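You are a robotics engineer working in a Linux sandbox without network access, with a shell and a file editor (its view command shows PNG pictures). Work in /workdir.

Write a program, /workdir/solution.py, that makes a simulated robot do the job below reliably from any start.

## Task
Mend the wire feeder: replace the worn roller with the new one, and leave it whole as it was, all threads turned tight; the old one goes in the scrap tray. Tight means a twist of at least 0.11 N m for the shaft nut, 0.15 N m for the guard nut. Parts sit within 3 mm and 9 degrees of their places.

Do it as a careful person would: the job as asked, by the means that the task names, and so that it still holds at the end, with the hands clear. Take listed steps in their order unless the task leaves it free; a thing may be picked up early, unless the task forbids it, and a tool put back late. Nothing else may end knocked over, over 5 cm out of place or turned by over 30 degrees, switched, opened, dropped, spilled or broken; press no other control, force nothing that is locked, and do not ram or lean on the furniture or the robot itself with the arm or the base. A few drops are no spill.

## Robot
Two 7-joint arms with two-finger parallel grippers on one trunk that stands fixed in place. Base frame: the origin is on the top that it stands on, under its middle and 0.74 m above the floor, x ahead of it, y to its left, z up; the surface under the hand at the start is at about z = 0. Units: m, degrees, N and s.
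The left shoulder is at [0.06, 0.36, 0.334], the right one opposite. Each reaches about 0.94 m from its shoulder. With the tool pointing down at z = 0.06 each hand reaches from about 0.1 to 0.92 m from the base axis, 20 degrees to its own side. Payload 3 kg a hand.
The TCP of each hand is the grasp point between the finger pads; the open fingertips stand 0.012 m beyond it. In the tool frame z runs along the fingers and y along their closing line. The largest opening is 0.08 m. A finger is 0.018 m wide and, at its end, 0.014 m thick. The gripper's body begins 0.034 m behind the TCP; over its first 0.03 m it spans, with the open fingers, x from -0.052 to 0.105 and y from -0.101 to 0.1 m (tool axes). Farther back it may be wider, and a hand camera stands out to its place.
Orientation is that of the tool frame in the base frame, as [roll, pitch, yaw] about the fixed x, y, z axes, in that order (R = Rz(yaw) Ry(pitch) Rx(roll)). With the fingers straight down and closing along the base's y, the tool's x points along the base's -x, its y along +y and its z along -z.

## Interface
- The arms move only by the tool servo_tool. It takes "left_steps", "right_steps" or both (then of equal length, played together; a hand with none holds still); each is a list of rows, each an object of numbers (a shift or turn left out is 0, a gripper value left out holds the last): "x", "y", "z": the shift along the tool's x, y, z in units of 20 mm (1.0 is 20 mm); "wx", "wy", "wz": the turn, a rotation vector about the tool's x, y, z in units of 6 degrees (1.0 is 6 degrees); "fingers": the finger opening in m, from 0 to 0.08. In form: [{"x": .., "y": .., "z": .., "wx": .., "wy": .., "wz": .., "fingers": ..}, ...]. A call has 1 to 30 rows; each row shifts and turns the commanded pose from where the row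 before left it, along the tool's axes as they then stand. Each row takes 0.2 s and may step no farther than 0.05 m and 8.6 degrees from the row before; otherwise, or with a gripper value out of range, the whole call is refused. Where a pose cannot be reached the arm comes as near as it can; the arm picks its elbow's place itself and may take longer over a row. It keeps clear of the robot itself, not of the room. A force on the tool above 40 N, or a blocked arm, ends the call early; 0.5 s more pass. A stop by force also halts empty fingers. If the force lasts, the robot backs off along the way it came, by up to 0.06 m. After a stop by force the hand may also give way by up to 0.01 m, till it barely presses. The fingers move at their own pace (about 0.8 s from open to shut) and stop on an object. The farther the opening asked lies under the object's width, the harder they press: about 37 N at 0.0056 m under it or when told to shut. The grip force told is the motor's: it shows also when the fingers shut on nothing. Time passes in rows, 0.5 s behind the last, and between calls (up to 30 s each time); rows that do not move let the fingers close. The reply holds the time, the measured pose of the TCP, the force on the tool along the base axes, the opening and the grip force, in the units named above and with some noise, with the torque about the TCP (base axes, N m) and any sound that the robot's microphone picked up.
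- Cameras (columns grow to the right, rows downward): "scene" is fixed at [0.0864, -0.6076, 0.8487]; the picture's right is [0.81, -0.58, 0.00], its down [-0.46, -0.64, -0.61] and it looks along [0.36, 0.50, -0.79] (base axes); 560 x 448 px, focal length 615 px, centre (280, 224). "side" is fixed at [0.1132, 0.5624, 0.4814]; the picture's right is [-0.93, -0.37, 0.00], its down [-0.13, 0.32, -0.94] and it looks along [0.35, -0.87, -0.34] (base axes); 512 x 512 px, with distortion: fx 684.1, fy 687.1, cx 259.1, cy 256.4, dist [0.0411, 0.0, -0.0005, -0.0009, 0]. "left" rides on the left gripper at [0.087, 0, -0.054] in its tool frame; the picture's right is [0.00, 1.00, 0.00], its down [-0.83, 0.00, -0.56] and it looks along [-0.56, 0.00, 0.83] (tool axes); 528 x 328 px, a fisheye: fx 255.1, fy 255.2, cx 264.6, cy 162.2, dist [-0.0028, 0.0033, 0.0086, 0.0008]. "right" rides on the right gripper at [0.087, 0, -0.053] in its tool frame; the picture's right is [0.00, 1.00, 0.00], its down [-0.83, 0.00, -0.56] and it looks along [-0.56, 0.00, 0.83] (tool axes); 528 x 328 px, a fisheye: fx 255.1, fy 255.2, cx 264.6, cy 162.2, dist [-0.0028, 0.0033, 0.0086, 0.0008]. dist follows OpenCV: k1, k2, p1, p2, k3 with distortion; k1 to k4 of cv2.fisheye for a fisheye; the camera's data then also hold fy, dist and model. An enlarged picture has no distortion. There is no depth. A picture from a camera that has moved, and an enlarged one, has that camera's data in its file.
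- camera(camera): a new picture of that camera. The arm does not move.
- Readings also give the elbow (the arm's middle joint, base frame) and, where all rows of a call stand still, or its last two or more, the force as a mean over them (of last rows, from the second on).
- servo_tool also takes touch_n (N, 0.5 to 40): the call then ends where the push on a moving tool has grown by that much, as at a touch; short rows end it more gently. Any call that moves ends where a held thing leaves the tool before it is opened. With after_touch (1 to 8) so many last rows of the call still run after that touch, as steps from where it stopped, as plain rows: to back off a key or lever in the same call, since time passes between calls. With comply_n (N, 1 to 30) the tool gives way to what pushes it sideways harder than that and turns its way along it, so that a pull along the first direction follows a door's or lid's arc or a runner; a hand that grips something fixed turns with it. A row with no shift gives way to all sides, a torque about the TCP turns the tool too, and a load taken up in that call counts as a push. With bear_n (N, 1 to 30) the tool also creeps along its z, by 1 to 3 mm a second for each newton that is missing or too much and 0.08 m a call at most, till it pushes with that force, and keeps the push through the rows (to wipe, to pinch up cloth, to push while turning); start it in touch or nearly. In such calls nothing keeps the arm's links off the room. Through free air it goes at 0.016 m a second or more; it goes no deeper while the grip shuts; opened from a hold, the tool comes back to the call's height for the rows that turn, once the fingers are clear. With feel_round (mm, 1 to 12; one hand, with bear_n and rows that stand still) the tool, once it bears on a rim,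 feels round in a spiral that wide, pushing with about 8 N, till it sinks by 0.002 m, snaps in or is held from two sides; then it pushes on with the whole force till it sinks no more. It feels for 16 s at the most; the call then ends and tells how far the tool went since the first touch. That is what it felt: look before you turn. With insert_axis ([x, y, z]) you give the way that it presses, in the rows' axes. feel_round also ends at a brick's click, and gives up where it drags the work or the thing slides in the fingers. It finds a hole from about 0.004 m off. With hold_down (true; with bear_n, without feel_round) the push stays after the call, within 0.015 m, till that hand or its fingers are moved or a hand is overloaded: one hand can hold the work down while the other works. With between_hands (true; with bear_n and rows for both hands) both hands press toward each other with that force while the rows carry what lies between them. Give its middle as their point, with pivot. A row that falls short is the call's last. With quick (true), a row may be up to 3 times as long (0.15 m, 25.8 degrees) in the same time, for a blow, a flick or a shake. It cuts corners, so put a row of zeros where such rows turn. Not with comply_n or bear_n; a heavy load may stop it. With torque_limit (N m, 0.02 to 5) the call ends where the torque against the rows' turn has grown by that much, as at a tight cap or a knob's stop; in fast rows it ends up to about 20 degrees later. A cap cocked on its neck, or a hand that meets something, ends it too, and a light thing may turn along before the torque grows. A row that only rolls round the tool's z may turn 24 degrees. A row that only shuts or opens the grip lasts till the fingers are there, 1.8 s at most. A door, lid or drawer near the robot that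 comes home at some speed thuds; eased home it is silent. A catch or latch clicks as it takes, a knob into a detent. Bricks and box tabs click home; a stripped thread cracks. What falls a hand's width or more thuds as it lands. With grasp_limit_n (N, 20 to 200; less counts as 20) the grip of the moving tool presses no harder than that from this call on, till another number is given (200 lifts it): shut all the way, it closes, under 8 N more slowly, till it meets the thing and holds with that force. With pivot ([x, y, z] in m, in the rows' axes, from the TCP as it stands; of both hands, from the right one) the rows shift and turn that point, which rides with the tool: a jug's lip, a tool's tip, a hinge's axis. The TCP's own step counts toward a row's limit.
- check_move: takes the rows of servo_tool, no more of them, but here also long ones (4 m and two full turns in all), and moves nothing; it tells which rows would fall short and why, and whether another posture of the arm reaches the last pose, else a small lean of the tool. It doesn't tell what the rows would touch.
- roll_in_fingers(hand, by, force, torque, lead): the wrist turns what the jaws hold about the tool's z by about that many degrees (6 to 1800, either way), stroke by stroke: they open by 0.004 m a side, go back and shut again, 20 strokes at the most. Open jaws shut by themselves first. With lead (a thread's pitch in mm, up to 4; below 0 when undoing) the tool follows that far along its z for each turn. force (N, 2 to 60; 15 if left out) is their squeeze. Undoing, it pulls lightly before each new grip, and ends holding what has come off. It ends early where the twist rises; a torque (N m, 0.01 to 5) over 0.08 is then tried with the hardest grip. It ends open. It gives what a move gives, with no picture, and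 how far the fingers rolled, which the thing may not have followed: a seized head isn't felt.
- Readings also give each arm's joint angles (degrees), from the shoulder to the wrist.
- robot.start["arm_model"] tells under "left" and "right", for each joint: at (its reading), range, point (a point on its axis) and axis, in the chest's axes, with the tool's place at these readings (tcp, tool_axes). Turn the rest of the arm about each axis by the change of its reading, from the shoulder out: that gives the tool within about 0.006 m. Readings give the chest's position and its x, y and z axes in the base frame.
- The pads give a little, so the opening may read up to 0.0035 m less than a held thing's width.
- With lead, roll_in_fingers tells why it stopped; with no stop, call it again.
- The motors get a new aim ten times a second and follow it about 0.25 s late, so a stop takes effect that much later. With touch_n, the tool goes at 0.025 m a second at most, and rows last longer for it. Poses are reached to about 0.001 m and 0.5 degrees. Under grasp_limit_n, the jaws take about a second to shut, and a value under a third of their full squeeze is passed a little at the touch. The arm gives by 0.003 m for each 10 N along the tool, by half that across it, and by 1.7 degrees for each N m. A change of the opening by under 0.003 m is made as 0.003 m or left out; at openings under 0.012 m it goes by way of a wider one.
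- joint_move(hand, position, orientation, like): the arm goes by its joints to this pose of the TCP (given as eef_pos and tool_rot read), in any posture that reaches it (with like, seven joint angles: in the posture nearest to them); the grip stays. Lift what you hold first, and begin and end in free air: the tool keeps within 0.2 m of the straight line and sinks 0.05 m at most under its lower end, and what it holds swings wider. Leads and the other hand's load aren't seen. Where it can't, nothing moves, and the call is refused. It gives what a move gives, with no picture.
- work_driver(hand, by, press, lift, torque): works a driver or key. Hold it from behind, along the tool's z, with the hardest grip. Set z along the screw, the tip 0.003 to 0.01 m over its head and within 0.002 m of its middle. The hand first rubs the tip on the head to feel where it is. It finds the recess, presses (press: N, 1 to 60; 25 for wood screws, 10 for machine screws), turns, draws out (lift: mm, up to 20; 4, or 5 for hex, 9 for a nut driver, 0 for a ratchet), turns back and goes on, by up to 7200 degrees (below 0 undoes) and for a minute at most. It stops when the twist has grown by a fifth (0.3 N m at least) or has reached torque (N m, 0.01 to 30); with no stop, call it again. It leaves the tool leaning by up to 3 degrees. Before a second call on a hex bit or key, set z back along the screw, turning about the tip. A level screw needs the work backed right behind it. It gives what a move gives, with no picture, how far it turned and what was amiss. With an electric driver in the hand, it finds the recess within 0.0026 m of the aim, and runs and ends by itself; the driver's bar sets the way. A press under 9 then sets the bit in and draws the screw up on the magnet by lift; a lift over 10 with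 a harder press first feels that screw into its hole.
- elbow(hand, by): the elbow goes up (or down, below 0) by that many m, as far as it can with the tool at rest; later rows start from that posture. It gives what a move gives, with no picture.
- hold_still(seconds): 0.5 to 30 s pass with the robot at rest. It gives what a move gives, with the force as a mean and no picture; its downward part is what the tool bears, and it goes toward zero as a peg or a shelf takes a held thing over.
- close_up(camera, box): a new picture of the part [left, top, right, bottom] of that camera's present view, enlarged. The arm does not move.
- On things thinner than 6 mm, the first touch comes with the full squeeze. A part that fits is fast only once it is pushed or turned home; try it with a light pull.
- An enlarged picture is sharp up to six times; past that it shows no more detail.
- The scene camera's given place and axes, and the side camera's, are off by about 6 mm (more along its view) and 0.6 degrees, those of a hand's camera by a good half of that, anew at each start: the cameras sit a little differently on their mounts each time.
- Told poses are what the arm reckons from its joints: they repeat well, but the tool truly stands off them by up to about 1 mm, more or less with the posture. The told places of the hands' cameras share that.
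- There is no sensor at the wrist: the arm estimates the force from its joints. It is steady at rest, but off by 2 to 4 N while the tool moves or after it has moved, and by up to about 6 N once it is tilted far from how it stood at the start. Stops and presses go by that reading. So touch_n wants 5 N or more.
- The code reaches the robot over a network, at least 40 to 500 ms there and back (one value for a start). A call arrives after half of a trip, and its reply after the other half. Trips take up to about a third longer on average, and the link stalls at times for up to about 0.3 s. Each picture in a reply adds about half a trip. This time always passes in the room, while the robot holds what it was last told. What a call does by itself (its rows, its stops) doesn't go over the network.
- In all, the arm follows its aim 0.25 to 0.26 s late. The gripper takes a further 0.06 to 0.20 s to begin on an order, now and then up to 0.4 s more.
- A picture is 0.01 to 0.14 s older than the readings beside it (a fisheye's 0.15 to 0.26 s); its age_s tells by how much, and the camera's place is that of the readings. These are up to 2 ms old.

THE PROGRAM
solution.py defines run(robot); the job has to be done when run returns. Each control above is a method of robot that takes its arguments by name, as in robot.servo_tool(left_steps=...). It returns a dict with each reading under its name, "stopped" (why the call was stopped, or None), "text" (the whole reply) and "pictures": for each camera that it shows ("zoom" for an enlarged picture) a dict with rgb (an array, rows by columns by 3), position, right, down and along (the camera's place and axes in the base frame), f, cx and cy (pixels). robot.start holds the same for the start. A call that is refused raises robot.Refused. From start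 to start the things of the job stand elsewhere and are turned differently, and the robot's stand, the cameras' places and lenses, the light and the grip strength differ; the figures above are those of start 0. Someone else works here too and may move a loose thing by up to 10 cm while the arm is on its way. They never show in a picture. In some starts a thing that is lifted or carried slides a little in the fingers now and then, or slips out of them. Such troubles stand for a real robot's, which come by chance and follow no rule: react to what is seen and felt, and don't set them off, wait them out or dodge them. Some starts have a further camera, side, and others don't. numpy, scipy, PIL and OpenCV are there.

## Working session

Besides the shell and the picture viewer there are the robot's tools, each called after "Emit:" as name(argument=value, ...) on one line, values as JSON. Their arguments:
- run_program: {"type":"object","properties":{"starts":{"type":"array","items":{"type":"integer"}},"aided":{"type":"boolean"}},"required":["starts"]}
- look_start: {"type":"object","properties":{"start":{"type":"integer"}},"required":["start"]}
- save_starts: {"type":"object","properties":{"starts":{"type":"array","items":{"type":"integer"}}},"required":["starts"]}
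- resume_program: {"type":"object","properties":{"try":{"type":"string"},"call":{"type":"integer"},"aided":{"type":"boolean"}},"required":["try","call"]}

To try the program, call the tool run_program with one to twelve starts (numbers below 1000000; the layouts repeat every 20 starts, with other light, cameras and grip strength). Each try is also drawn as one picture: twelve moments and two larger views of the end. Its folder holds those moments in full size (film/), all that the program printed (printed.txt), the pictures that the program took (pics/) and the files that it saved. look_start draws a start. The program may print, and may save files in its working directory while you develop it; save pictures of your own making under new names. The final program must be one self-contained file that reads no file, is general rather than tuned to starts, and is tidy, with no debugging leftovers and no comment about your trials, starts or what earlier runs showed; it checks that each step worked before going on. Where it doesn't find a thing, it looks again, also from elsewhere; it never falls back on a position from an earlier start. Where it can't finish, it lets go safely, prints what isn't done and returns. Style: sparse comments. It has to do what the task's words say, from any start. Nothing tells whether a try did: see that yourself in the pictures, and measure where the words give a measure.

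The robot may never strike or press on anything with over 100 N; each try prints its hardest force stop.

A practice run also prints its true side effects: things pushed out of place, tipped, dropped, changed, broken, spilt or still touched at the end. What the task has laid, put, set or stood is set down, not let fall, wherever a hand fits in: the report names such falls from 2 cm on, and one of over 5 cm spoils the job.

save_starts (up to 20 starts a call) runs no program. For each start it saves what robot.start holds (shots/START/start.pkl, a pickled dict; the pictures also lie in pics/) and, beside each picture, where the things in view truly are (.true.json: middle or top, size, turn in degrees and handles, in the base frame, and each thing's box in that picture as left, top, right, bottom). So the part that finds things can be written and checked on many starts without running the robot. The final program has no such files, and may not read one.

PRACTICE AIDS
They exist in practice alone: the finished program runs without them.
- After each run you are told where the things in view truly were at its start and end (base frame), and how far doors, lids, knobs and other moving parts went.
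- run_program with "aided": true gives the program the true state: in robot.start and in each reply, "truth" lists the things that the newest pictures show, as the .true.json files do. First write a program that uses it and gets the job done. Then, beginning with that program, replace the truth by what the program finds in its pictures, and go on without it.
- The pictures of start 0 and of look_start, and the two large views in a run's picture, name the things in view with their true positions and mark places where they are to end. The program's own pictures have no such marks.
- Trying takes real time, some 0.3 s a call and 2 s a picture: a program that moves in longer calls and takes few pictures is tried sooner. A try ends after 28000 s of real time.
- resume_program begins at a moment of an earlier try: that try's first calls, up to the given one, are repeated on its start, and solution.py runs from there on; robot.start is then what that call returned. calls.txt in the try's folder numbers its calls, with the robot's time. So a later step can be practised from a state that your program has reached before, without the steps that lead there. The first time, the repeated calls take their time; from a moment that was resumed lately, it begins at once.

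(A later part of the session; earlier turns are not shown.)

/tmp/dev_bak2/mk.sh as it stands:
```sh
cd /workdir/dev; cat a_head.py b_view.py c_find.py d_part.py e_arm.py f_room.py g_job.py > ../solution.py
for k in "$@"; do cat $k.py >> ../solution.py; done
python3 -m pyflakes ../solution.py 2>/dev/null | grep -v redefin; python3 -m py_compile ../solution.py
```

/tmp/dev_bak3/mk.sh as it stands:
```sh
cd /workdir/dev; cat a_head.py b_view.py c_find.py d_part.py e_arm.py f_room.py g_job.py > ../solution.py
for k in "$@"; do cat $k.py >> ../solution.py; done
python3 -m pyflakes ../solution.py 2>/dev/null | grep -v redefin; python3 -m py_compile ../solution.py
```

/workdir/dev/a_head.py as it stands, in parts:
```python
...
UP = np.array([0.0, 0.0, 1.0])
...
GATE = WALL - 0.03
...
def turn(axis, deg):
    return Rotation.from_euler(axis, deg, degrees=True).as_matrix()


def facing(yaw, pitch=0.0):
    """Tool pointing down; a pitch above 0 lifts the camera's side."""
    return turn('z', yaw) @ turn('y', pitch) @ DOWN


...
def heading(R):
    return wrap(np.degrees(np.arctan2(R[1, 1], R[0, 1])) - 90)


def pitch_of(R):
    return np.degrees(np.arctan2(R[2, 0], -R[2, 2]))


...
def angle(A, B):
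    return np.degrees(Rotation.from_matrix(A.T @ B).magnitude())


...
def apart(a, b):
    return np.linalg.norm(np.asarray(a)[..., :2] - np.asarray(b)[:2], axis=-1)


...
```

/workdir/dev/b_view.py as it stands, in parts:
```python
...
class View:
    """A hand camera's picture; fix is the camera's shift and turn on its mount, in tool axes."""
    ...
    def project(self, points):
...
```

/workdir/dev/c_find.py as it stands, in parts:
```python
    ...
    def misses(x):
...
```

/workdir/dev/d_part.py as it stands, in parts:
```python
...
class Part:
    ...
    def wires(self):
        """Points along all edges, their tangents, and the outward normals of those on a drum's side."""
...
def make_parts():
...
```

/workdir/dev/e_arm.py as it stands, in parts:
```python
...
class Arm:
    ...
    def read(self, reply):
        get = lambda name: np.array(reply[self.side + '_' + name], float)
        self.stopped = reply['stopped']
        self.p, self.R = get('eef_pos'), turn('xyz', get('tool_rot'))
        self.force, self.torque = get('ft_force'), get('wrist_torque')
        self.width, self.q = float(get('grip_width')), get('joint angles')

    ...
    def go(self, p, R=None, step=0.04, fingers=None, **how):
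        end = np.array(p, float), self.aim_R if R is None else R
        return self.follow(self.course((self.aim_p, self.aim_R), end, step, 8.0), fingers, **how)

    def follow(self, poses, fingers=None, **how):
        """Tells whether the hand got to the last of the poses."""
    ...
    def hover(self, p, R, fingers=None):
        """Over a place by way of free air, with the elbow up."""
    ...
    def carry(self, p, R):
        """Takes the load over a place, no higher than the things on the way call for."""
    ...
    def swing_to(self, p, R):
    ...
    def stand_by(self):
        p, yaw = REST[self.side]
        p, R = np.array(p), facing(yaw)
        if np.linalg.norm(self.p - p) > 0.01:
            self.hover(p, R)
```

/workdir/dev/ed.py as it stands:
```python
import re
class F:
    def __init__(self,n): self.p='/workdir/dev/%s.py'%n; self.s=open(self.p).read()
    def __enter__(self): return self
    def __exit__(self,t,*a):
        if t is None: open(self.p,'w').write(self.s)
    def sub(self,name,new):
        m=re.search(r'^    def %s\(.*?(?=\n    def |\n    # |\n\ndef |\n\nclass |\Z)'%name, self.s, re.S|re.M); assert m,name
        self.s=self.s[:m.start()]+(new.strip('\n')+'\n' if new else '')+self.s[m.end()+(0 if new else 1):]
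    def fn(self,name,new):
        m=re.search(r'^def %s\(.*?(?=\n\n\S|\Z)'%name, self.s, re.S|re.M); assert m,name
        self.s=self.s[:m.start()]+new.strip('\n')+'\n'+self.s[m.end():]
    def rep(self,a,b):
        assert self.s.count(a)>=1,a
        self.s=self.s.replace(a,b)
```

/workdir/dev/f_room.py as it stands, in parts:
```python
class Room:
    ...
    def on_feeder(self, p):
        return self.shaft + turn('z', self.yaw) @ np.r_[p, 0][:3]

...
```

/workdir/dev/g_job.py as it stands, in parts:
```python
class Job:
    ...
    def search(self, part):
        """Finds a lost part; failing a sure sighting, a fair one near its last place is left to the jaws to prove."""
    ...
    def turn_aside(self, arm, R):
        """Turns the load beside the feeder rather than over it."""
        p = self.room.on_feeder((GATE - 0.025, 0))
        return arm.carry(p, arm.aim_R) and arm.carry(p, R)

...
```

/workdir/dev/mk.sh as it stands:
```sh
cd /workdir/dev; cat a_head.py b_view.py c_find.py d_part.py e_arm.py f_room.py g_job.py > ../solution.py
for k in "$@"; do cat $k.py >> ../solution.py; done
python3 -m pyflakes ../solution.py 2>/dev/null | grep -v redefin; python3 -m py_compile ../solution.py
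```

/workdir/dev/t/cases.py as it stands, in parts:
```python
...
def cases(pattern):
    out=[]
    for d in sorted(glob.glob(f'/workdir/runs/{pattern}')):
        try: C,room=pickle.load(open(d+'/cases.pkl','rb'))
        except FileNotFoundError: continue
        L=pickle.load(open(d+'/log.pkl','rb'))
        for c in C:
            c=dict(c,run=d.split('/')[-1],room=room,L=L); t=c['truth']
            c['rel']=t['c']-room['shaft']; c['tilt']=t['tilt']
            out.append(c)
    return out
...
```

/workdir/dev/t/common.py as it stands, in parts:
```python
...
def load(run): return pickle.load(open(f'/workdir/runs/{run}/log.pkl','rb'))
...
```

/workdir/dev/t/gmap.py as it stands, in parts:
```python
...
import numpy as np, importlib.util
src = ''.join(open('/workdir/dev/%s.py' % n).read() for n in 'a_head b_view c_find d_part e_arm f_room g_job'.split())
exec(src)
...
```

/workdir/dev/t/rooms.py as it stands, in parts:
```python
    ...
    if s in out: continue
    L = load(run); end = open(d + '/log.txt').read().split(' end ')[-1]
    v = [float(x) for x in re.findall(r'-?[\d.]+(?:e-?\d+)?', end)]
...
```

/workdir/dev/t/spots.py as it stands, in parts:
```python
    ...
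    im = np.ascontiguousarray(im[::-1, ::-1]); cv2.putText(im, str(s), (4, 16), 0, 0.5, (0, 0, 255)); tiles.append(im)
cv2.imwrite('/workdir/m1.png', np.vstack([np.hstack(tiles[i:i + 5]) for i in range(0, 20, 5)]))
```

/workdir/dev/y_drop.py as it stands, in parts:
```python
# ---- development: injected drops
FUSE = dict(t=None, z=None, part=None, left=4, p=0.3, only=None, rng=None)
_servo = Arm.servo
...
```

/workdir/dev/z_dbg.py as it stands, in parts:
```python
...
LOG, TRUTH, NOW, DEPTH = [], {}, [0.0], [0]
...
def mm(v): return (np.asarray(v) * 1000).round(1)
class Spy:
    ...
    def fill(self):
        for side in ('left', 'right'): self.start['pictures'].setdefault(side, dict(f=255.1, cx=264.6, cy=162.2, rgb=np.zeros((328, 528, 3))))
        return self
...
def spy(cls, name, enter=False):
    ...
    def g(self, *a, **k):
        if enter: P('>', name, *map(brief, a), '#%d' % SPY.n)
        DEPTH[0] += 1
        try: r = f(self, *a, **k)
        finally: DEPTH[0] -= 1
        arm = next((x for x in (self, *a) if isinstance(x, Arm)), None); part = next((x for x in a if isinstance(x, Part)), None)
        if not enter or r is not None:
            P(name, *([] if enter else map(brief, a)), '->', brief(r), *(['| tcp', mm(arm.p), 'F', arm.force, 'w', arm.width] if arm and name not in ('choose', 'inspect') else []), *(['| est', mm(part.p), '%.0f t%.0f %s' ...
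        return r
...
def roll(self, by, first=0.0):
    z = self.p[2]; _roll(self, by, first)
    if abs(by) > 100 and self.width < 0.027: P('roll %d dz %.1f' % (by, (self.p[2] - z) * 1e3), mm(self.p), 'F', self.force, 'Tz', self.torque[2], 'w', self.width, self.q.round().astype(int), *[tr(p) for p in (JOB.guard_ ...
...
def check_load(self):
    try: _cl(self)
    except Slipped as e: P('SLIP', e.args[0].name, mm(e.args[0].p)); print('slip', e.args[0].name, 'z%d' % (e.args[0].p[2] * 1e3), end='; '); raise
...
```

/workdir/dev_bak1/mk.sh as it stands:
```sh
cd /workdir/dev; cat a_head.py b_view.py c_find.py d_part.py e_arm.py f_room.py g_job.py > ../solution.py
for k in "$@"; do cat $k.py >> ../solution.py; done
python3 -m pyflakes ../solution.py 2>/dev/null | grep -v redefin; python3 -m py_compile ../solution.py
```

```bash
cd /workdir; cat > dev/x_t.py <<'E'
def run(robot):
    global SPY, JOB
    SPY = Spy(robot).fill(); JOB = Job(SPY); A = JOB.left
    q = lambda s: print(s, A.q.round().astype(int), mm(A.p), '%.0f %.0f' % (heading(A.R), pitch_of(A.R)), 't', NOW[0])
    q('start')
    p = A.p.copy() + UP * 0.02
    A.go(p, facing(0, 0)); q('level')
    A.roll(180); q('roll 180')
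    A.roll(-180); q('roll -180')
    A.go(p, facing(-179)); q('go -179')
    A.go(p, facing(0)); q('go 0')
    A.go(p, facing(0, -12)); q('go 0')
    A.go(p, facing(-179, -12)); q('go -179 p-12')
    A.go(p, facing(0, -12)); q('go 0 p-12')
E
bash dev/mk.sh z_dbg x_t
```

```text
(no output)
```

Emit:
resume_program(try="050_start403", call=376, aided=true)

```text
start 403: the program crashed; ended at 668 s after 2 calls; force stops 1, the hardest at 40 N; side effects: none; picture: runs/051_start403/film.png
truly, at the start (base frame, m): new roller middle [0.383, -0.279, 0.008], turned -130.0 degrees; shaft collar middle [0.368, -0.13, 0.069], turned -90.0 degrees; pressure yoke middle [0.395, -0.13, 0.06], turned -90.0 degrees; roller guard middle [0.368, -0.13, 0.106], turned -90.0 degrees; shaft nut middle [0.368, -0.13, 0.082], turned -90.0 degrees; guard nut middle [0.368, -0.178, 0.109], turned -90.0 degrees; worn roller middle [0.368, -0.13, 0.057], turned -90.0 degrees; scrap top [0.235, -0.213, 0.004], turned 22.0 degrees; spool nut middle [0.38, 0.0, 0.098], turned -90.0 degrees; feeder leaflet middle [0.628, -0.114, 0.133], turned -91.0 degrees; wire spool middle [0.38, 0.0, 0.068], turned -90.0 degrees; centre disc middle [0.475, 0.27, 0.014], turned 90.0 degrees; scrap tray middle [0.235, -0.213, 0.015], turned 22.0 degrees; petal holder middle [0.475, 0.355, 0.019], turned -90.0 degrees
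truly, at the end (base frame, m): new roller middle [0.368, -0.13, 0.057], turned -89.0 degrees; shaft collar middle [0.369, -0.13, 0.069], turned -90.0 degrees; pressure yoke middle [0.3, -0.087, 0.015], turned 90.0 degrees; roller guard middle [0.226, -0.002, 0.011], turned -90.0 degrees; shaft nut middle [0.368, -0.13, 0.082], turned 47.0 degrees; guard nut middle [0.227, -0.106, 0.01], turned 134.0 degrees; worn roller middle [0.235, -0.213, 0.012], turned -115.0 degrees; scrap top [0.235, -0.213, 0.004], turned 22.0 degrees; spool nut middle [0.38, 0.0, 0.098], turned -90.0 degrees; wire spool middle [0.38, 0.0, 0.068], turned -93.0 degrees; scrap tray middle [0.235, -0.213, 0.015], turned 22.0 degrees; feeder leaflet middle [0.628, -0.114, 0.133], turned -91.0 degrees; stem sleeve middle [0.265, 0.26, 0.028], turned 90.0 degrees; centre disc middle [0.475, 0.27, 0.014], turned 90.0 degrees; stem sleeve middle [0.265, 0.315, 0.028], turned 90.0 degrees; stem parts board middle [0.375, 0.315, 0.011], turned -90.0 degrees
start [ 27   6  28 150  -2  14 -10] [325.9 -34.1 142.9] -66 -12 t 662.7
level [ 34   4  22 142  -3  34  58] [326.1 -34.4 163.6] 0 0 t 665.5
Traceback (most recent call last):
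  File "solution.py", line 1703, in run
    A.roll(180); q('roll 180')
    ~~~~~~^^^^^
  File "solution.py", line 1664, in roll
    if abs(by) > 100 and self.width < 0.027: P('roll %d dz %.1f' % (by, (self.p[2] - z) * 1e3), mm(self.p), 'F', self.force, 'Tz', self.torque[2], 'w', self.width, self.q.round().astype(int), *[tr(p) for p in (JOB.guard_nut, JOB.shaft_nut) if apart(JOB.room.on_feeder(p.seat), self.p) < 0.01])
                                                                                                                                                                                                                                                         ~~~~~~~~~~~~~~~~~~^^^^^^^^
  File "solution.py", line 775, in on_feeder
    return self.shaft + turn('z', self.yaw) @ np.r_[p, 0][:3]
           ~~~~~~~~~~~^~~~~~~~~~~~~~~~~~~~~~~~~~~~~~~~~~~~~~~
TypeError: unsupported operand type(s) for +: 'NoneType' and 'float'
```

```bash
cd /workdir; cat > dev/x_t.py <<'E'
def run(robot):
    global SPY, JOB
    SPY = Spy(robot).fill(); JOB = Job(SPY); A = JOB.left
    JOB.right.stand_by()
    q = lambda s: print(s, A.q.round().astype(int), mm(A.p), '%.0f %.0f' % (heading(A.R), pitch_of(A.R)), 't', NOW[0])
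    p = np.array([0.25, -0.12, 0.15])
    A.swing_to(p + UP * 0.1, facing(-179)); A.go(p); q('start')
    A.roll(-179); q('roll -180')
    A.roll(179); q('roll 180')
    A.go(p, facing(0)); q('go 0')
    A.go(p, facing(-179)); q('go -179')
    A.go(p, facing(-179, -12)); q('go -179 p-12')
    A.go(p, facing(0, -12)); q('go 0 p-12')
    A.go(p, facing(-179, -12)); q('go -179 p-12')
E
bash dev/mk.sh z_dbg x_t
```

```text
(no output)
```

Emit:
run_program(starts=[403], aided=true)

```text
start 403: the program ran to its end; ended at 35 s after 11 calls; force stops 0; side effects: none; picture: runs/052_start403/film.png
truly, at the start (base frame, m): new roller middle [0.383, -0.279, 0.008], turned -130.0 degrees; shaft collar middle [0.368, -0.13, 0.069], turned -90.0 degrees; pressure yoke middle [0.395, -0.13, 0.06], turned -90.0 degrees; roller guard middle [0.368, -0.13, 0.106], turned -90.0 degrees; shaft nut middle [0.368, -0.13, 0.082], turned -90.0 degrees; guard nut middle [0.368, -0.178, 0.109], turned -90.0 degrees; worn roller middle [0.368, -0.13, 0.057], turned -90.0 degrees; scrap top [0.235, -0.213, 0.004], turned 22.0 degrees; spool nut middle [0.38, 0.0, 0.098], turned -90.0 degrees; feeder leaflet middle [0.628, -0.114, 0.133], turned -91.0 degrees; wire spool middle [0.38, 0.0, 0.068], turned -90.0 degrees; centre disc middle [0.475, 0.27, 0.014], turned 90.0 degrees; scrap tray middle [0.235, -0.213, 0.015], turned 22.0 degrees; petal holder middle [0.475, 0.355, 0.019], turned -90.0 degrees
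truly, at the end (base frame, m): new roller middle [0.383, -0.279, 0.008], turned -130.0 degrees; shaft collar middle [0.368, -0.13, 0.069], turned -90.0 degrees; pressure yoke middle [0.395, -0.13, 0.06], turned -90.0 degrees; roller guard middle [0.368, -0.13, 0.106], turned -90.0 degrees; shaft nut middle [0.368, -0.13, 0.082], turned -90.0 degrees; guard nut middle [0.368, -0.178, 0.109], turned -90.0 degrees; worn roller middle [0.368, -0.13, 0.057], turned -90.0 degrees; scrap top [0.235, -0.213, 0.004], turned 22.0 degrees; scrap tray middle [0.235, -0.213, 0.015], turned 22.0 degrees; spool nut middle [0.38, 0.0, 0.098], turned -90.0 degrees; wire spool middle [0.38, 0.0, 0.068], turned -90.0 degrees; feeder leaflet middle [0.628, -0.114, 0.133], turned -91.0 degrees; stem sleeve middle [0.265, 0.26, 0.028], turned 90.0 degrees
start [  43   13   24  134   -9   35 -104] [ 249.7 -120.2  150.2] -179 -0 t 8.4
roll -180 [ 63  12   6 134  -2  34  71] [ 250.2 -120.   149.8] 1 -0 t 10.7
roll 180 [  42   13   26  134  -10   35 -104] [ 249.9 -120.2  149.5] -179 -0 t 13.0
go 0 [ 65  11   3 134  -1  34  69] [ 249.6 -120.4  149.9] 0 0 t 18.3
go -179 [  44   13   24  134   -9   35 -104] [ 249.6 -120.1  149.8] -179 -0 t 23.6
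go -179 p-12 [  37   15   28  131    6   41 -118] [ 249.5 -119.7  149.6] -179 -12 t 24.7
go 0 p-12 [ 75  11  -5 136 -21  30  88] [ 250.3 -119.8  150. ] 0 -12 t 30.0
go -179 p-12 [  38   15   28  131    6   41 -119] [ 250.1 -120.3  150.1] -179 -12 t 35.3
```

```bash
cd /workdir; cat > dev/x_t.py <<'E'
def run(robot):
    global SPY, JOB
    SPY = Spy(robot).fill(); JOB = Job(SPY); A = JOB.left
    JOB.right.stand_by()
    q = lambda s: print(s, A.q.round().astype(int), mm(A.p), '%.0f %.0f' % (heading(A.R), pitch_of(A.R)), 't', NOW[0])
    def el(by):
        try:
            r = SPY.elbow(hand='left', by=by); A.read(r); print('   ', r['left_elbow'], r['stopped'], r['text'][:160].replace('\n', ' '))
        except Exception as e: print('refused', e)
        q('elbow %s' % by)
    p = np.array([0.25, -0.12, 0.15])
    A.swing_to(p + UP * 0.1, facing(0)); A.go(p); q('start')
    A.go(p, facing(-179, -12)); q('go -179 p-12')
    el(0.2)
    A.go([0.39, -0.13, 0.2]); q('go far')
    el(0.2)
    el(-0.08)
    el(0.2)
    A.go([0.25, -0.12, 0.15], facing(0, -12)); q('go near')
    el(0.2)
    A.go([0.37, -0.13, 0.2], facing(-90)); q('go far')
    el(0.2)
E
bash dev/mk.sh z_dbg x_t
```

```text
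(no output)
```

Emit:
run_program(starts=[403], aided=true)

```text
start 403: the program ran to its end; ended at 30 s after 14 calls; force stops 0; side effects: none; picture: runs/053_start403/film.png
truly, at the start (base frame, m): new roller middle [0.383, -0.279, 0.008], turned -130.0 degrees; shaft collar middle [0.368, -0.13, 0.069], turned -90.0 degrees; pressure yoke middle [0.395, -0.13, 0.06], turned -90.0 degrees; roller guard middle [0.368, -0.13, 0.106], turned -90.0 degrees; shaft nut middle [0.368, -0.13, 0.082], turned -90.0 degrees; guard nut middle [0.368, -0.178, 0.109], turned -90.0 degrees; worn roller middle [0.368, -0.13, 0.057], turned -90.0 degrees; scrap top [0.235, -0.213, 0.004], turned 22.0 degrees; spool nut middle [0.38, 0.0, 0.098], turned -90.0 degrees; feeder leaflet middle [0.628, -0.114, 0.133], turned -91.0 degrees; wire spool middle [0.38, 0.0, 0.068], turned -90.0 degrees; centre disc middle [0.475, 0.27, 0.014], turned 90.0 degrees; scrap tray middle [0.235, -0.213, 0.015], turned 22.0 degrees; petal holder middle [0.475, 0.355, 0.019], turned -90.0 degrees
truly, at the end (base frame, m): new roller middle [0.383, -0.279, 0.008], turned -130.0 degrees; shaft collar middle [0.368, -0.13, 0.069], turned -90.0 degrees; pressure yoke middle [0.395, -0.13, 0.06], turned -90.0 degrees; roller guard middle [0.368, -0.13, 0.106], turned -90.0 degrees; shaft nut middle [0.368, -0.13, 0.082], turned -90.0 degrees; guard nut middle [0.368, -0.178, 0.109], turned -90.0 degrees; worn roller middle [0.368, -0.13, 0.057], turned -90.0 degrees; scrap top [0.235, -0.213, 0.004], turned 22.0 degrees; spool nut middle [0.38, 0.0, 0.098], turned -90.0 degrees; wire spool middle [0.38, 0.0, 0.068], turned -90.0 degrees; scrap tray middle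 [0.235, -0.213, 0.015], turned 22.0 degrees; feeder leaflet middle [0.628, -0.114, 0.133], turned -91.0 degrees; stem sleeve middle [0.265, 0.26, 0.028], turned 90.0 degrees
start [ 48  12  20 134  -7  35  73] [ 249.9 -120.7  150.5] 0 0 t 5.9
go -179 p-12 [  13   22   53  131   -9   41 -107] [ 250.1 -120.1  149.9] -179 -12 t 11.5
    [0.183, 0.249, 0.6161] None time: 12.7 left_eef_pos: [0.2504, -0.1199, 0.1502] left_tool_rot: [-180.0, 12.0, 1.0] left_ft_force: [-0.3, 0.7, 0.0] left_wrist_torque: [-0.16, -0.11, 0.15] le
elbow 0.2 [  22   18   44  131   -2   41 -112] [ 250.4 -119.9  150.2] -179 -12 t 12.7
go far [  18   25   39  111   -6   56 -120] [ 390.7 -129.8  200.7] -179 -12 t 14.4
    [0.2031, 0.2371, 0.6] None time: 15.6 left_eef_pos: [0.39, -0.1304, 0.2005] left_tool_rot: [-180.0, 12.0, 1.0] left_ft_force: [-0.4, 0.1, 1.3] left_wrist_torque: [0.05, -0.06, 0.16] left_
elbow 0.2 [  30   22   26  111    1   56 -125] [ 390.  -130.4  200.5] -179 -12 t 15.6
    [0.323, 0.3199, 0.524] None time: 17.6 left_eef_pos: [0.3903, -0.1299, 0.1999] left_tool_rot: [-180.0, 11.9, 1.1] left_ft_force: [2.6, 1.1, 1.8] left_wrist_torque: [-0.01, 0.41, 0.01] left
elbow -0.08 [ -8  49  73 109 -40  66 -99] [ 390.3 -129.9  199.9] -179 -12 t 17.6
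    [0.213, 0.2441, 0.5991] None time: 19.5 left_eef_pos: [0.3898, -0.1302, 0.2009] left_tool_rot: [-180.0, 12.0, 0.9] left_ft_force: [0.3, 1.4, -0.5] left_wrist_torque: [-0.07, 0.2, 0.1] left_
elbow 0.2 [  24   23   32  111   -2   56 -123] [ 389.8 -130.2  200.9] -179 -12 t 19.5
go near [ 66  11   4 136 -24  31  90] [ 249.8 -120.2  150.4] 0 -12 t 24.8
    [0.1119, 0.2309, 0.6291] None time: 25.8 left_eef_pos: [0.2499, -0.1204, 0.1505] left_tool_rot: [-179.9, 12.1, 179.8] left_ft_force: [0.7, -0.8, -0.4] left_wrist_torque: [-0.03, 0.09, 0.05] 
elbow 0.2 [ 66  11   4 136 -24  31  90] [ 249.9 -120.4  150.5] -0 -12 t 25.8
go far [ 45  15  13 120  -5  46 -29] [ 370.  -130.5  199.5] -90 0 t 29.1
    [0.161, 0.233, 0.617] None time: 30.1 left_eef_pos: [0.3698, -0.1306, 0.1994] left_tool_rot: [-179.9, 0.0, 90.0] left_ft_force: [-0.9, -0.5, 0.1] left_wrist_torque: [-0.04, -0.05, 0.06] l
elbow 0.2 [ 45  15  13 120  -5  46 -29] [ 369.8 -130.6  199.4] -90 0 t 30.1
```

```bash
cd /workdir; cat > dev/t/yk.py <<'E'
import sys, pickle, glob; sys.path.insert(0, '/workdir')
import numpy as np
src = ''.join(open('/workdir/dev/%s.py' % n).read() for n in 'a_head b_view c_find d_part e_arm f_room g_job'.split())
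exec(src)
yoke = make_parts()[2]
import re
tiles = []
for run in sorted(glob.glob('/workdir/runs/049_*') + glob.glob('/workdir/runs/050_*')):
    try: L = pickle.load(open(run + '/log.pkl', 'rb'))
    except Exception: continue
    for line in open(run + '/log.txt'):
        if 'still_there L yoke' not in line: continue
        t = float(line.split()[0])
        e = min(L, key=lambda e: abs(e['t'] - t))
        m = re.search(r'est \[(.*?)\] (\S+) t(\d+)', line)
        p = np.array(m.group(1).split(), float) / 1e3; yaw, tilt = float(m.group(2)), float(m.group(3))
        R = turn('z', yaw) @ turn('y', -tilt)
        pic = dict(e['pic']); pic['rgb'] = cv2.imdecode(pic['rgb'], 1)
        v = View(pic, e['R'], e['w'], e['fix'], e['white'])
        f = lambda p, R, s=0.002: np.mean(v.misses(yoke, p[None], R[None]) < s)
        rng = np.random.default_rng(0)
        def best(p, R):
            c = p + rng.uniform(-0.002, 0.002, (200, 3))
            return np.mean(1 - np.minimum(v.misses(yoke, c, np.repeat(R[None], 200, 0)) / 0.0015, 1) ** 2, axis=1).max()
        far = [best(p + d, R) for d in ([0.02, 0, 0], [-0.02, 0, 0], [0, 0.02, 0], [0, -0.02, 0], [0.04, 0, 0])]
        other = best(p, R @ turn('y', 58 if tilt > 30 else -58))
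        print(run[-12:], t, 'z%d t%d' % (p[2] * 1e3, tilt), '%.2f best %.2f' % (f(p, R), best(p, R)), 'shifted', np.round(far, 2), 'other %.2f' % other)
        im = pic['rgb'][..., ::-1].copy()
        for u in v.project(p + yoke.wires[0] @ R.T): cv2.circle(im, tuple(np.int32(u)), 1, (0, 0, 255), -1)
        tiles.append(cv2.resize(im, (300, 300)))
tiles = tiles[:15] + [np.zeros((300, 300, 3), np.uint8)] * (15 - len(tiles[:15]))
cv2.imwrite('/workdir/m1.png', np.vstack([np.hstack(tiles[i:i + 5]) for i in (0, 5, 10)]))
E
python3 dev/t/yk.py
```

```text
049_start406 609.8 z2 t58 0.90 best 0.69 shifted [0.08 0.03 0.49 0.39 0.43] other 0.34
049_start406 634.0 z1 t58 0.92 best 0.75 shifted [0.04 0.04 0.45 0.42 0.19] other 0.36
049_start406 658.6 z2 t58 0.92 best 0.78 shifted [0.07 0.03 0.44 0.4  0.21] other 0.38
049_start406 681.9 z2 t58 0.92 best 0.74 shifted [0.05 0.03 0.43 0.39 0.18] other 0.35
049_start406 705.7 z2 t58 0.94 best 0.75 shifted [0.05 0.03 0.42 0.41 0.21] other 0.37
049_start406 729.3 z2 t58 0.92 best 0.77 shifted [0.05 0.03 0.44 0.41 0.18] other 0.38
049_start406 752.5 z2 t58 0.92 best 0.76 shifted [0.05 0.03 0.44 0.39 0.17] other 0.37
049_start406 776.0 z2 t58 0.92 best 0.78 shifted [0.04 0.03 0.42 0.39 0.2 ] other 0.36
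049_start409 723.3 z2 t58 0.96 best 0.80 shifted [0.28 0.34 0.46 0.4  0.09] other 0.54
050_start401 213.3 z45 t0 0.94 best 0.68 shifted [0.21 0.28 0.44 0.43 0.19] other 0.27
050_start401 769.7 z2 t59 0.92 best 0.76 shifted [0.1  0.25 0.37 0.4  0.08] other 0.24
050_start401 862.6 z0 t57 0.94 best 0.75 shifted [0.14 0.29 0.42 0.39 0.12] other 0.23
050_start401 955.9 z0 t56 0.98 best 0.76 shifted [0.16 0.27 0.39 0.4  0.13] other 0.23
050_start401 1053.4 z0 t56 0.94 best 0.72 shifted [0.17 0.29 0.4  0.41 0.1 ] other 0.18
050_start401 1144.8 z0 t57 0.96 best 0.80 shifted [0.12 0.25 0.42 0.42 0.07] other 0.23
050_start401 1244.1 z0 t56 0.96 best 0.75 shifted [0.15 0.26 0.39 0.39 0.12] other 0.22
050_start401 1337.3 z0 t56 0.96 best 0.75 shifted [0.16 0.28 0.43 0.37 0.11] other 0.23
050_start401 1432.3 z0 t57 0.94 best 0.78 shifted [0.17 0.23 0.44 0.41 0.06] other 0.26
050_start403 199.5 z45 t0 0.88 best 0.64 shifted [0.19 0.23 0.37 0.41 0.15] other 0.26
050_start403 657.8 z0 t0 0.90 best 0.72 shifted [0.35 0.15 0.37 0.33 0.3 ] other 0.26
050_start408 206.8 z45 t0 0.96 best 0.70 shifted [0.29 0.36 0.4  0.42 0.24] other 0.32
050_start408 779.8 z0 t0 0.90 best 0.77 shifted [0.36 0.16 0.39 0.36 0.31] other 0.24
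050_start411 210.1 z45 t0 0.94 best 0.67 shifted [0.25 0.27 0.38 0.42 0.13] other 0.27
050_start411 945.2 z0 t0 0.92 best 0.78 shifted [0.42 0.16 0.37 0.36 0.33] other 0.30
```

```bash
cd /workdir; python3 - <<'E'
import sys; sys.path.insert(0,'/workdir/dev')
from ed import F
with F('g_job') as f:
    f.rep("< 0.002) > 0.0\n", "< 0.002) > 0.65\n")
    f.sub('turn_aside', '''    def turn_aside(self, arm, R):
        """Makes a wide turn with the load beside the feeder rather than over it, and clear of the other arm."""
        places = [self.room.on_feeder((GATE - 0.025, y)) for y in np.arange(0, 0.14, 0.01)]
        p = next((p for p in places if apart(p, self.right.base) > 0.28), places[-1])
        return angle(arm.R, R) < 70 or arm.carry(p, arm.aim_R) and arm.carry(p, R)
''')
with F('e_arm') as f:
    f.rep("""        return self.follow(poses) and abs(self.q[2]) < 50 or self.hover(p, R)
""", """        if not self.follow(poses):
            return self.hover(p, R)
        if abs(self.q[2]) > 35:
            with suppress(self.robot.Refused):
                self.read(self.robot.elbow(hand=self.side, by=0.2))
            self.check_load()
        return True
""")
E
grep -n "def turn_aside" -A 7 dev/g_job.py; sed -i "s/arm.force, 'w', arm.width\]/arm.force, 'w', arm.width, 'q3', round(arm.q[2])]/" dev/z_dbg.py; sed -i "s/only=None/only=['yoke']/; s/p=0.3/p=0.6/; s/left=4/left=2/" dev/y_drop.py; bash dev/mk.sh z_dbg
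```

```text
407:    def turn_aside(self, arm, R):
408-        """Makes a wide turn with the load beside the feeder rather than over it, and clear of the other arm."""
409-        places = [self.room.on_feeder((GATE - 0.025, y)) for y in np.arange(0, 0.14, 0.01)]
410-        p = next((p for p in places if apart(p, self.right.base) > 0.28), places[-1])
411-        return angle(arm.R, R) < 70 or arm.carry(p, arm.aim_R) and arm.carry(p, R)
412-
413-    def prop_up(self, arm, part):
414-        """Stands a part that would topple with its heavy side against the feeder's case; tells whether it did."""
```

Emit:
run_program(starts=[401,402,412,413], aided=true)

```text
start 401: the program ran to its end; ended at 1360 s after 785 calls; force stops 0; side effects: none; picture: runs/054_start401/film.png
truly, at the start (base frame, m): new roller middle [0.208, -0.195, 0.008], turned -112.0 degrees; shaft collar middle [0.318, -0.23, 0.069], turned -90.0 degrees; pressure yoke middle [0.345, -0.23, 0.06], turned -90.0 degrees; roller guard middle [0.318, -0.23, 0.106], turned -90.0 degrees; shaft nut middle [0.318, -0.23, 0.082], turned -90.0 degrees; guard nut middle [0.318, -0.278, 0.109], turned -90.0 degrees; worn roller middle [0.318, -0.23, 0.057], turned -90.0 degrees; scrap top [0.273, -0.419, 0.004], turned -93.0 degrees; feeder leaflet middle [0.58, -0.18, 0.133], turned -94.0 degrees; spool nut middle [0.33, -0.1, 0.098], turned -90.0 degrees; wire spool middle [0.33, -0.1, 0.068], turned -90.0 degrees; scrap tray middle [0.273, -0.419, 0.015], turned -93.0 degrees; centre disc middle [0.425, 0.17, 0.014], turned 90.0 degrees
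truly, at the end (base frame, m): new roller middle [0.318, -0.23, 0.057], turned 180.0 degrees; shaft collar middle [0.319, -0.23, 0.069], turned -99.0 degrees; pressure yoke middle [0.345, -0.23, 0.06], turned -90.0 degrees; roller guard middle [0.318, -0.23, 0.106], turned -90.0 degrees; shaft nut middle [0.318, -0.23, 0.082], turned -101.0 degrees; guard nut middle [0.318, -0.278, 0.108], turned -161.0 degrees; worn roller middle [0.269, -0.414, 0.012], turned -20.0 degrees; scrap top [0.273, -0.419, 0.004], turned -93.0 degrees; flower leaflet middle [0.589, 0.395, 0.133], turned -90.0 degrees; spoon petal middle [0.413, 0.54, 0.049], turned 0.0 degrees; spoon leaf middle [0.345, 0.232, 0.034], turned -90.0 degrees; spoon petal middle [0.323, 0.54, 0.049], turned 0.0 degrees; flower stand middle [0.31, 0.395, 0.095], turned -90.0 degrees; petal holder middle [0.425, 0.255, 0.019], turned -90.0 degrees; scrap tray middle [0.273, -0.419, 0.015], turned -93.0 degrees; spoon leaf middle [0.275, 0.232, 0.034], turned -90.0 degrees
found yoke [27  0 45] t0; found worn roller [ 50 291   0] t0; found worn roller [ -48 -183    4] t0; found worn roller [ -48 -184    4] t0; The feeder is mended.

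start 402: the program ran to its end; ended at 1039 s after 615 calls; force stops 0; side effects: none; picture: runs/054_start402/film.png
truly, at the start (base frame, m): new roller middle [0.257, -0.205, 0.008], turned -129.0 degrees; shaft collar middle [0.368, -0.23, 0.069], turned -90.0 degrees; pressure yoke middle [0.395, -0.23, 0.06], turned -90.0 degrees; roller guard middle [0.368, -0.23, 0.106], turned -90.0 degrees; shaft nut middle [0.368, -0.23, 0.082], turned -90.0 degrees; guard nut middle [0.368, -0.278, 0.109], turned -90.0 degrees; worn roller middle [0.368, -0.23, 0.057], turned -90.0 degrees; scrap top [0.247, -0.44, 0.004], turned 167.0 degrees; spool nut middle [0.38, -0.1, 0.098], turned -90.0 degrees; wire spool middle [0.38, -0.1, 0.068], turned -90.0 degrees; feeder leaflet middle [0.603, -0.194, 0.133], turned -91.0 degrees; scrap tray middle [0.247, -0.44, 0.015], turned 167.0 degrees
truly, at the end (base frame, m): new roller middle [0.368, -0.23, 0.057], turned -179.0 degrees; shaft collar middle [0.369, -0.23, 0.069], turned -47.0 degrees; pressure yoke middle [0.395, -0.23, 0.06], turned -91.0 degrees; roller guard middle [0.368, -0.23, 0.106], turned -90.0 degrees; shaft nut middle [0.368, -0.23, 0.082], turned 172.0 degrees; guard nut middle [0.368, -0.278, 0.108], turned -134.0 degrees; worn roller middle [0.265, -0.459, 0.012], turned -61.0 degrees; scrap top [0.247, -0.44, 0.004], turned 167.0 degrees; flower stand middle [0.36, 0.395, 0.095], turned -90.0 degrees; spoon petal middle [0.373, 0.54, 0.049], turned 0.0 degrees; flower leaflet middle [0.639, 0.395, 0.133], turned -90.0 degrees; spoon leaf middle [0.395, 0.232, 0.034], turned -90.0 degrees; spoon petal middle [0.463, 0.54, 0.049], turned 0.0 degrees; scrap tray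 middle [0.247, -0.44, 0.015], turned 167.0 degrees; spoon leaf middle [0.325, 0.232, 0.034], turned -90.0 degrees; petal holder middle [0.475, 0.255, 0.019], turned -90.0 degrees
found worn roller [-102 -227    4] t0; found guard nut [-202  154    0] t0; The feeder is mended.

start 412: the program ran to its end; ended at 926 s after 526 calls; force stops 0; side effects: none; picture: runs/054_start412/film.png
truly, at the start (base frame, m): new roller middle [0.435, -0.098, 0.008], turned -123.0 degrees; shaft collar middle [0.318, -0.13, 0.069], turned -90.0 degrees; pressure yoke middle [0.345, -0.13, 0.06], turned -90.0 degrees; roller guard middle [0.318, -0.13, 0.106], turned -90.0 degrees; shaft nut middle [0.318, -0.13, 0.082], turned -90.0 degrees; guard nut middle [0.318, -0.178, 0.109], turned -90.0 degrees; worn roller middle [0.318, -0.13, 0.057], turned -90.0 degrees; scrap top [0.35, -0.344, 0.004], turned -93.0 degrees; feeder leaflet middle [0.588, -0.113, 0.133], turned -89.0 degrees; spool nut middle [0.33, 0.0, 0.098], turned -90.0 degrees; wire spool middle [0.33, 0.0, 0.068], turned -90.0 degrees; scrap tray middle [0.35, -0.344, 0.015], turned -93.0 degrees; centre disc middle [0.425, 0.27, 0.014], turned 90.0 degrees
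truly, at the end (base frame, m): new roller middle [0.318, -0.13, 0.057], turned -178.0 degrees; shaft collar middle [0.318, -0.13, 0.069], turned -90.0 degrees; pressure yoke middle [0.345, -0.13, 0.06], turned -90.0 degrees; roller guard middle [0.318, -0.13, 0.106], turned -90.0 degrees; shaft nut middle [0.318, -0.13, 0.082], turned 134.0 degrees; guard nut middle [0.318, -0.178, 0.108], turned 138.0 degrees; worn roller middle [0.351, -0.344, 0.012], turned 148.0 degrees; scrap top [0.35, -0.344, 0.004], turned -93.0 degrees; spoon leaf middle [0.345, 0.332, 0.034], turned -90.0 degrees; petal holder middle [0.425, 0.355, 0.019], turned -90.0 degrees; flower leaflet middle [0.589, 0.495, 0.133], turned -90.0 degrees; spoon leaf middle [0.275, 0.332, 0.034], turned -90.0 degrees; centre disc middle [0.425, 0.27, 0.014], turned 90.0 degrees; stem parts board middle [0.325, 0.315, 0.011], turned -90.0 degrees; stem sleeve middle [0.215, 0.37, 0.028], turned 90.0 degrees; stem sleeve middle [0.215, 0.315, 0.028], turned 90.0 degrees
The feeder is mended.

start 413: the program ran to its end; ended at 1080 s after 559 calls; force stops 0; side effects: none; picture: runs/054_start413/film.png
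truly, at the start (base frame, m): new roller middle [0.305, -0.339, 0.008], turned -82.0 degrees; shaft collar middle [0.368, -0.13, 0.069], turned -90.0 degrees; pressure yoke middle [0.395, -0.13, 0.06], turned -90.0 degrees; roller guard middle [0.368, -0.13, 0.106], turned -90.0 degrees; shaft nut middle [0.368, -0.13, 0.082], turned -90.0 degrees; guard nut middle [0.368, -0.178, 0.109], turned -90.0 degrees; worn roller middle [0.368, -0.13, 0.057], turned -90.0 degrees; scrap top [0.414, -0.301, 0.004], turned -79.0 degrees; feeder leaflet middle [0.641, -0.115, 0.133], turned -88.0 degrees; spool nut middle [0.38, 0.0, 0.098], turned -90.0 degrees; wire spool middle [0.38, 0.0, 0.068], turned -90.0 degrees; scrap tray middle [0.414, -0.301, 0.015], turned -79.0 degrees
truly, at the end (base frame, m): new roller middle [0.368, -0.13, 0.057], turned 0.0 degrees; shaft collar middle [0.369, -0.13, 0.069], turned -90.0 degrees; pressure yoke middle [0.395, -0.13, 0.06], turned -90.0 degrees; roller guard middle [0.369, -0.13, 0.106], turned -90.0 degrees; shaft nut middle [0.368, -0.13, 0.082], turned 20.0 degrees; guard nut middle [0.368, -0.178, 0.108], turned -126.0 degrees; worn roller middle [0.416, -0.3, 0.012], turned 142.0 degrees; scrap top [0.414, -0.301, 0.004], turned -79.0 degrees; spoon leaf middle [0.395, 0.332, 0.034], turned -90.0 degrees; spoon leaf middle [0.325, 0.332, 0.034], turned -90.0 degrees; petal holder middle [0.475, 0.355, 0.019], turned -90.0 degrees; stem sleeve middle [0.265, 0.37, 0.028], turned 90.0 degrees; stem sleeve middle [0.265, 0.315, 0.028], turned 90.0 degrees; stem parts board middle [0.375, 0.315, 0.011], turned -90.0 degrees; centre disc middle [0.475, 0.27, 0.014], turned 90.0 degrees; stem sleeve middle [0.265, 0.26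, 0.028], turned 90.0 degrees
slip yoke z58; found yoke [27  0 45] t0; slip shaft nut z18; found shaft nut [-147  -66    6] t56; The feeder is mended.
```

```bash
cd /workdir; for r in 401 402 412 413; do echo == $r; sed -n '/remove yoke/,/remove shaft nut/p;/fit yoke/,/fit guard/p' runs/054_start$r/log.txt | grep -v "creep\|close_on\|choose\|draw_up\|pick ->" | sed 's/  */ /g; s/\[ /[/g; s/ \]/]/g; s/F \[[^]]*\] //' | cut -c1-170; done
```

```text
== 401
 204.8 > remove yoke #104
 204.8 > pick L yoke #104
 213.2 still_there L yoke -> True | tcp [347.7 -229. 140.3] w 0.0799 q3 12 | est [345.4 -229.3 45.] 0 t0 seated true [345 -230 60] y-90.0 t0
 265.5 height_of L yoke -> -0.0006 | tcp [344.5 -229.1 170.5] w 0.0 q3 13 | est [345.4 -229.3 45.] 0 t0 lost true [345 -230 60] y-90.0 t0
 265.5 > search yoke #138
 265.5 > locate yoke [330.5 -234.3 0.] 0.0700 #138
 282.9 fit_pose 3 views 0.50 [345.5 -229.4 58.6] t3 true [345 -230 60] y-90.0 t0
 282.9 locate -> (0.0386 [346.3 -229.2 43.2] y1/p177) | est [345.4 -229.3 45.] 0 t0 lost true [345 -230 60] y-90.0 t0
 282.9 > remove yoke #150
 282.9 > pick L yoke #150
 315.6 > prop_up L yoke #157
 321.2 carry [211.2 -120.2 0.] y-180/p-12 -> True | tcp [210.1 -119.7 87.4] w 0.0694 q3 23
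 328.4 carry [211.2 -120.2 0.] y0/p-12 -> True | tcp [210.5 -119.6 87.4] w 0.0694 q3 -34
 330.7 carry [246.8 -170. 35.] y0/p-12 -> True | tcp [246.3 -169.5 81.4] w 0.0694 q3 -29
 349.7 set_down L yoke ([246.8 -170. 35.] y0/p-12 0.0800) [8. 0.1 0.] -> True | tcp [250.1 -170.6 170.4] w 0.0799 q3 -34 | est [250.5 -170.7 0.1] -179 t0 loose true [250 
 349.7 prop_up -> True | tcp [250.1 -170.6 170.4] w 0.0799 q3 -34 | est [250.5 -170.7 0.1] -179 t0 loose true [250 -170 15] y90.0 t0
 349.7 > remove shaft nut #172
 796.7 > fit yoke #449
 796.7 > pick L yoke #449
 803.4 still_there L yoke -> True | tcp [249.5 -170.2 94.9] w 0.0797 q3 5 | est [250.5 -170.7 0.1] -179 t0 loose true [250 -170 15] y90.0 t0
 809.7 > slide_on L yoke #456
 812.7 carry [211.2 -120.2 0.] y1/p-12 -> True | tcp [211.8 -120.4 67.4] w 0.0694 q3 2
 820.9 carry [211.2 -120.2 0.] y-180/p-12 -> True | tcp [211.4 -120.7 87.4] w 0.0694 q3 11
 825.8 carry [347. -229.3 111.9] y-180/p-12 -> True | tcp [347.2 -230. 126.7] w 0.0694 q3 6
 840.7 slide_on -> True | tcp [345.8 -229.8 80.4] w 0.0694 q3 7 | est [250.5 -170.7 0.1] -179 t0 held true [345 -230 60] y-90.0 t0
 853.9 height_of L yoke -> -0.0007 | tcp [345.6 -228.7 169.8] w 0.0 q3 3 | est [345.4 -229.3 45.] 0 t0 seated true [345 -230 60] y-90.0 t0
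 853.9 > fit guard #477
== 402
 180.7 > remove yoke #101
 180.7 > pick L yoke #101
 186.3 still_there L yoke -> True | tcp [395.9 -229.8 139.5] w 0.0801 q3 14 | est [395. -229.3 45.] 0 t0 seated true [395 -230 60] y-90.0 t0
 201.5 > prop_up L yoke #113
 206.3 carry [261.2 -160. 0.] y-179/p-11 -> True | tcp [261.3 -159.1 84.6] w 0.069 q3 20
 213.1 carry [261.2 -160. 0.] y0/p-12 -> True | tcp [261.2 -159.7 87.3] w 0.069 q3 -29
 215.3 carry [296.6 -211.8 35.3] y0/p-12 -> True | tcp [296.5 -211.7 81.8] w 0.069 q3 -26
 230.5 set_down L yoke ([296.6 -211.8 35.3] y0/p-12 0.0800) [8. 0. 0.] -> True | tcp [297.7 -211.5 170.4] w 0.0801 q3 -29 | est [298.4 -211.8 4.] -180 t0 loose true [299 
 230.5 prop_up -> True | tcp [297.7 -211.5 170.4] w 0.0801 q3 -29 | est [298.4 -211.8 4.] -180 t0 loose true [299 -212 15] y91.0 t3
 230.5 > remove shaft nut #127
 708.7 > fit yoke #425
 708.7 > pick L yoke #425
 714.8 still_there L yoke -> True | tcp [297.4 -211.2 99.] w 0.0801 q3 -30 | est [298.4 -211.8 4.] -180 t0 loose true [299 -212 15] y91.0 t3
 720.7 > slide_on L yoke #432
 723.2 carry [261.2 -160. 0.] y0/p-12 -> True | tcp [262. -159.5 65.8] w 0.069 q3 -30
 728.9 carry [261.2 -160. 0.] y-180/p-12 -> True | tcp [262. -159.7 86.3] w 0.0689 q3 34
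 733.4 carry [397.4 -229.3 111.3] y-180/p-12 -> True | tcp [396.8 -230.4 127.2] w 0.0689 q3 31
 749.4 #441 servo_tool STOP stopped in row 5 (left hand): it sank and bears again, or is held from two sides; the commanded pose is now the measured one
 773.6 #445 servo_tool STOP stopped in row 5 (left hand): it sank and bears again, or is held from two sides; the commanded pose is now the measured one
 773.6 slide_on -> True | tcp [396.9 -229.3 85.8] w 0.0689 q3 31 | est [298.4 -211.8 4.] -180 t0 held true [395 -230 60] y-91.0 t0
 785.0 height_of L yoke -> -0.0003 | tcp [393.9 -229.8 170.4] w 0.0 q3 30 | est [395. -229.3 45.] 0 t0 seated true [395 -230 60] y-91.0 t0
 785.0 > fit guard #452
== 412
 195.1 > remove yoke #105
 195.1 > pick L yoke #105
 201.2 still_there L yoke -> True | tcp [345.4 -130.3 139.2] w 0.0794 q3 -6 | est [344.9 -129.7 45.] 0 t0 seated true [345 -130 60] y-90.0 t0
 212.3 > prop_up L yoke #114
 216.3 carry [211.4 -119.9 0.] y-180/p-12 -> True | tcp [210.6 -120.5 70.9] w 0.0693 q3 -2
 223.8 carry [211.4 -119.9 0.] y0/p-12 -> True | tcp [210.7 -120.1 90.3] w 0.0693 q3 -36
 225.7 carry [247.4 -129.8 34.7] y0/p-12 -> True | tcp [247.8 -129.6 81.1] w 0.0693 q3 -33
 241.6 set_down L yoke ([247.4 -129.8 34.7] y0/p-12 0.0800) [8. 0. 0.] -> True | tcp [248.8 -129.3 170.4] w 0.0801 q3 -42 | est [249.3 -130.6 0.] -180 t0 loose true [250 
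 241.6 prop_up -> True | tcp [248.8 -129.3 170.4] w 0.0801 q3 -42 | est [249.3 -130.6 0.] -180 t0 loose true [250 -131 15] y90.0 t0
 241.6 > remove shaft nut #128
 694.6 > fit yoke #385
 694.6 > pick L yoke #385
 701.2 still_there L yoke -> True | tcp [248.9 -130.7 95.1] w 0.0801 q3 -22 | est [249.3 -130.6 0.] -180 t0 loose true [250 -131 15] y90.0 t0
 707.6 > slide_on L yoke #392
 710.0 carry [211.4 -119.9 0.] y0/p-12 -> True | tcp [210.6 -119.6 66.3] w 0.0696 q3 -22
 717.6 carry [211.4 -119.9 0.] y-180/p-12 -> True | tcp [210.9 -119.8 89.4] w 0.0696 q3 16
 721.4 carry [347.3 -129.7 111.2] y-180/p-12 -> True | tcp [346.2 -130.4 125.6] w 0.0696 q3 12
 731.2 slide_on -> True | tcp [346.2 -129.9 79.4] w 0.0696 q3 12 | est [249.3 -130.6 0.] -180 t0 held true [345 -130 60] y-90.0 t0
 742.9 height_of L yoke -> -0.0006 | tcp [345.5 -130.2 169.5] w 0.0 q3 11 | est [344.9 -129.7 45.] 0 t0 seated true [345 -130 60] y-90.0 t0
 742.9 > fit guard #410
== 413
 214.5 > remove yoke #107
 214.5 > pick L yoke #107
 220.8 still_there L yoke -> True | tcp [397.4 -128.9 140.3] w 0.0797 q3 -22 | est [395.6 -129.3 45.] 0 t0 seated true [395 -130 60] y-90.0 t0
 231.6 #116 servo_tool STOP stopped in row 8 (left hand): the held thing left the tool; the commanded pose is now the measured one
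 233.4 SLIP yoke [396.3 -129.2 58.3]
 233.4 > search yoke #117
 233.4 > locate yoke [380.6 -134.3 0.] 0.0700 #117
 244.0 swing_to [380.6 -94.3 220.] y-90/p0 -> True | tcp [381. -94. 219.5] w 0.08 q3 1
 259.6 fit_pose 3 views 0.54 [395.1 -128.5 59.1] t1 true [395 -129 60] y-90.0 t0
 259.6 locate -> (0.0823 [395.3 -128.4 43.6] y0/p179) | est [396.3 -129.2 58.3] 0 t0 lost true [395 -129 60] y-90.0 t0
 259.6 > remove yoke #134
 259.6 > pick L yoke #134
 286.8 still_there L yoke -> True | tcp [397. -129.3 140.] w 0.08 q3 18 | est [395.6 -129.3 45.] 0 t0 seated true [395 -129 60] y-90.0 t0
 298.5 > prop_up L yoke #143
 302.9 carry [262.1 -130.1 0.] y-180/p-12 -> True | tcp [262.1 -130. 70.7] w 0.0694 q3 19
 310.4 carry [262.1 -130.1 0.] y0/p-12 -> True | tcp [262.2 -130.6 89.6] w 0.0694 q3 -29
 312.4 carry [296.9 -141.9 34.5] y0/p-12 -> True | tcp [297.1 -141.5 80.8] w 0.0694 q3 -27
 329.2 set_down L yoke ([296.9 -141.9 34.5] y0/p-12 0.0800) [8. 0. 0.] -> True | tcp [298.1 -141.1 170.2] w 0.08 q3 -32 | est [299.2 -141.9 0.1] -180 t0 loose true [300 -
 329.2 prop_up -> True | tcp [298.1 -141.1 170.2] w 0.08 q3 -32 | est [299.2 -141.9 0.1] -180 t0 loose true [300 -142 15] y90.0 t0
 329.2 > remove shaft nut #157
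 825.6 > fit yoke #416
 825.6 > pick L yoke #416
 832.5 still_there L yoke -> True | tcp [297.4 -141.7 94.6] w 0.0797 q3 7 | est [299.2 -141.9 0.1] -180 t0 loose true [300 -142 15] y90.0 t0
 838.9 > slide_on L yoke #423
 841.6 carry [262.1 -130.1 0.] y0/p-12 -> True | tcp [262.3 -130.2 67.2] w 0.0694 q3 5
 849.6 carry [262.1 -130.1 0.] y-180/p-12 -> True | tcp [262.3 -130.5 91.] w 0.0694 q3 23
 853.5 carry [397.8 -129.3 111.7] y-180/p-12 -> True | tcp [398.1 -129.2 126.6] w 0.0694 q3 19
 866.1 slide_on -> True | tcp [396.4 -129.5 79.9] w 0.0694 q3 18 | est [299.2 -141.9 0.1] -180 t0 held true [395 -130 60] y-90.0 t0
 879.2 height_of L yoke -> -0.0004 | tcp [395.8 -129.5 170.5] w 0.0 q3 18 | est [395.6 -129.3 45.] 0 t0 seated true [395 -130 60] y-90.0 t0
 879.2 > fit guard #442
```

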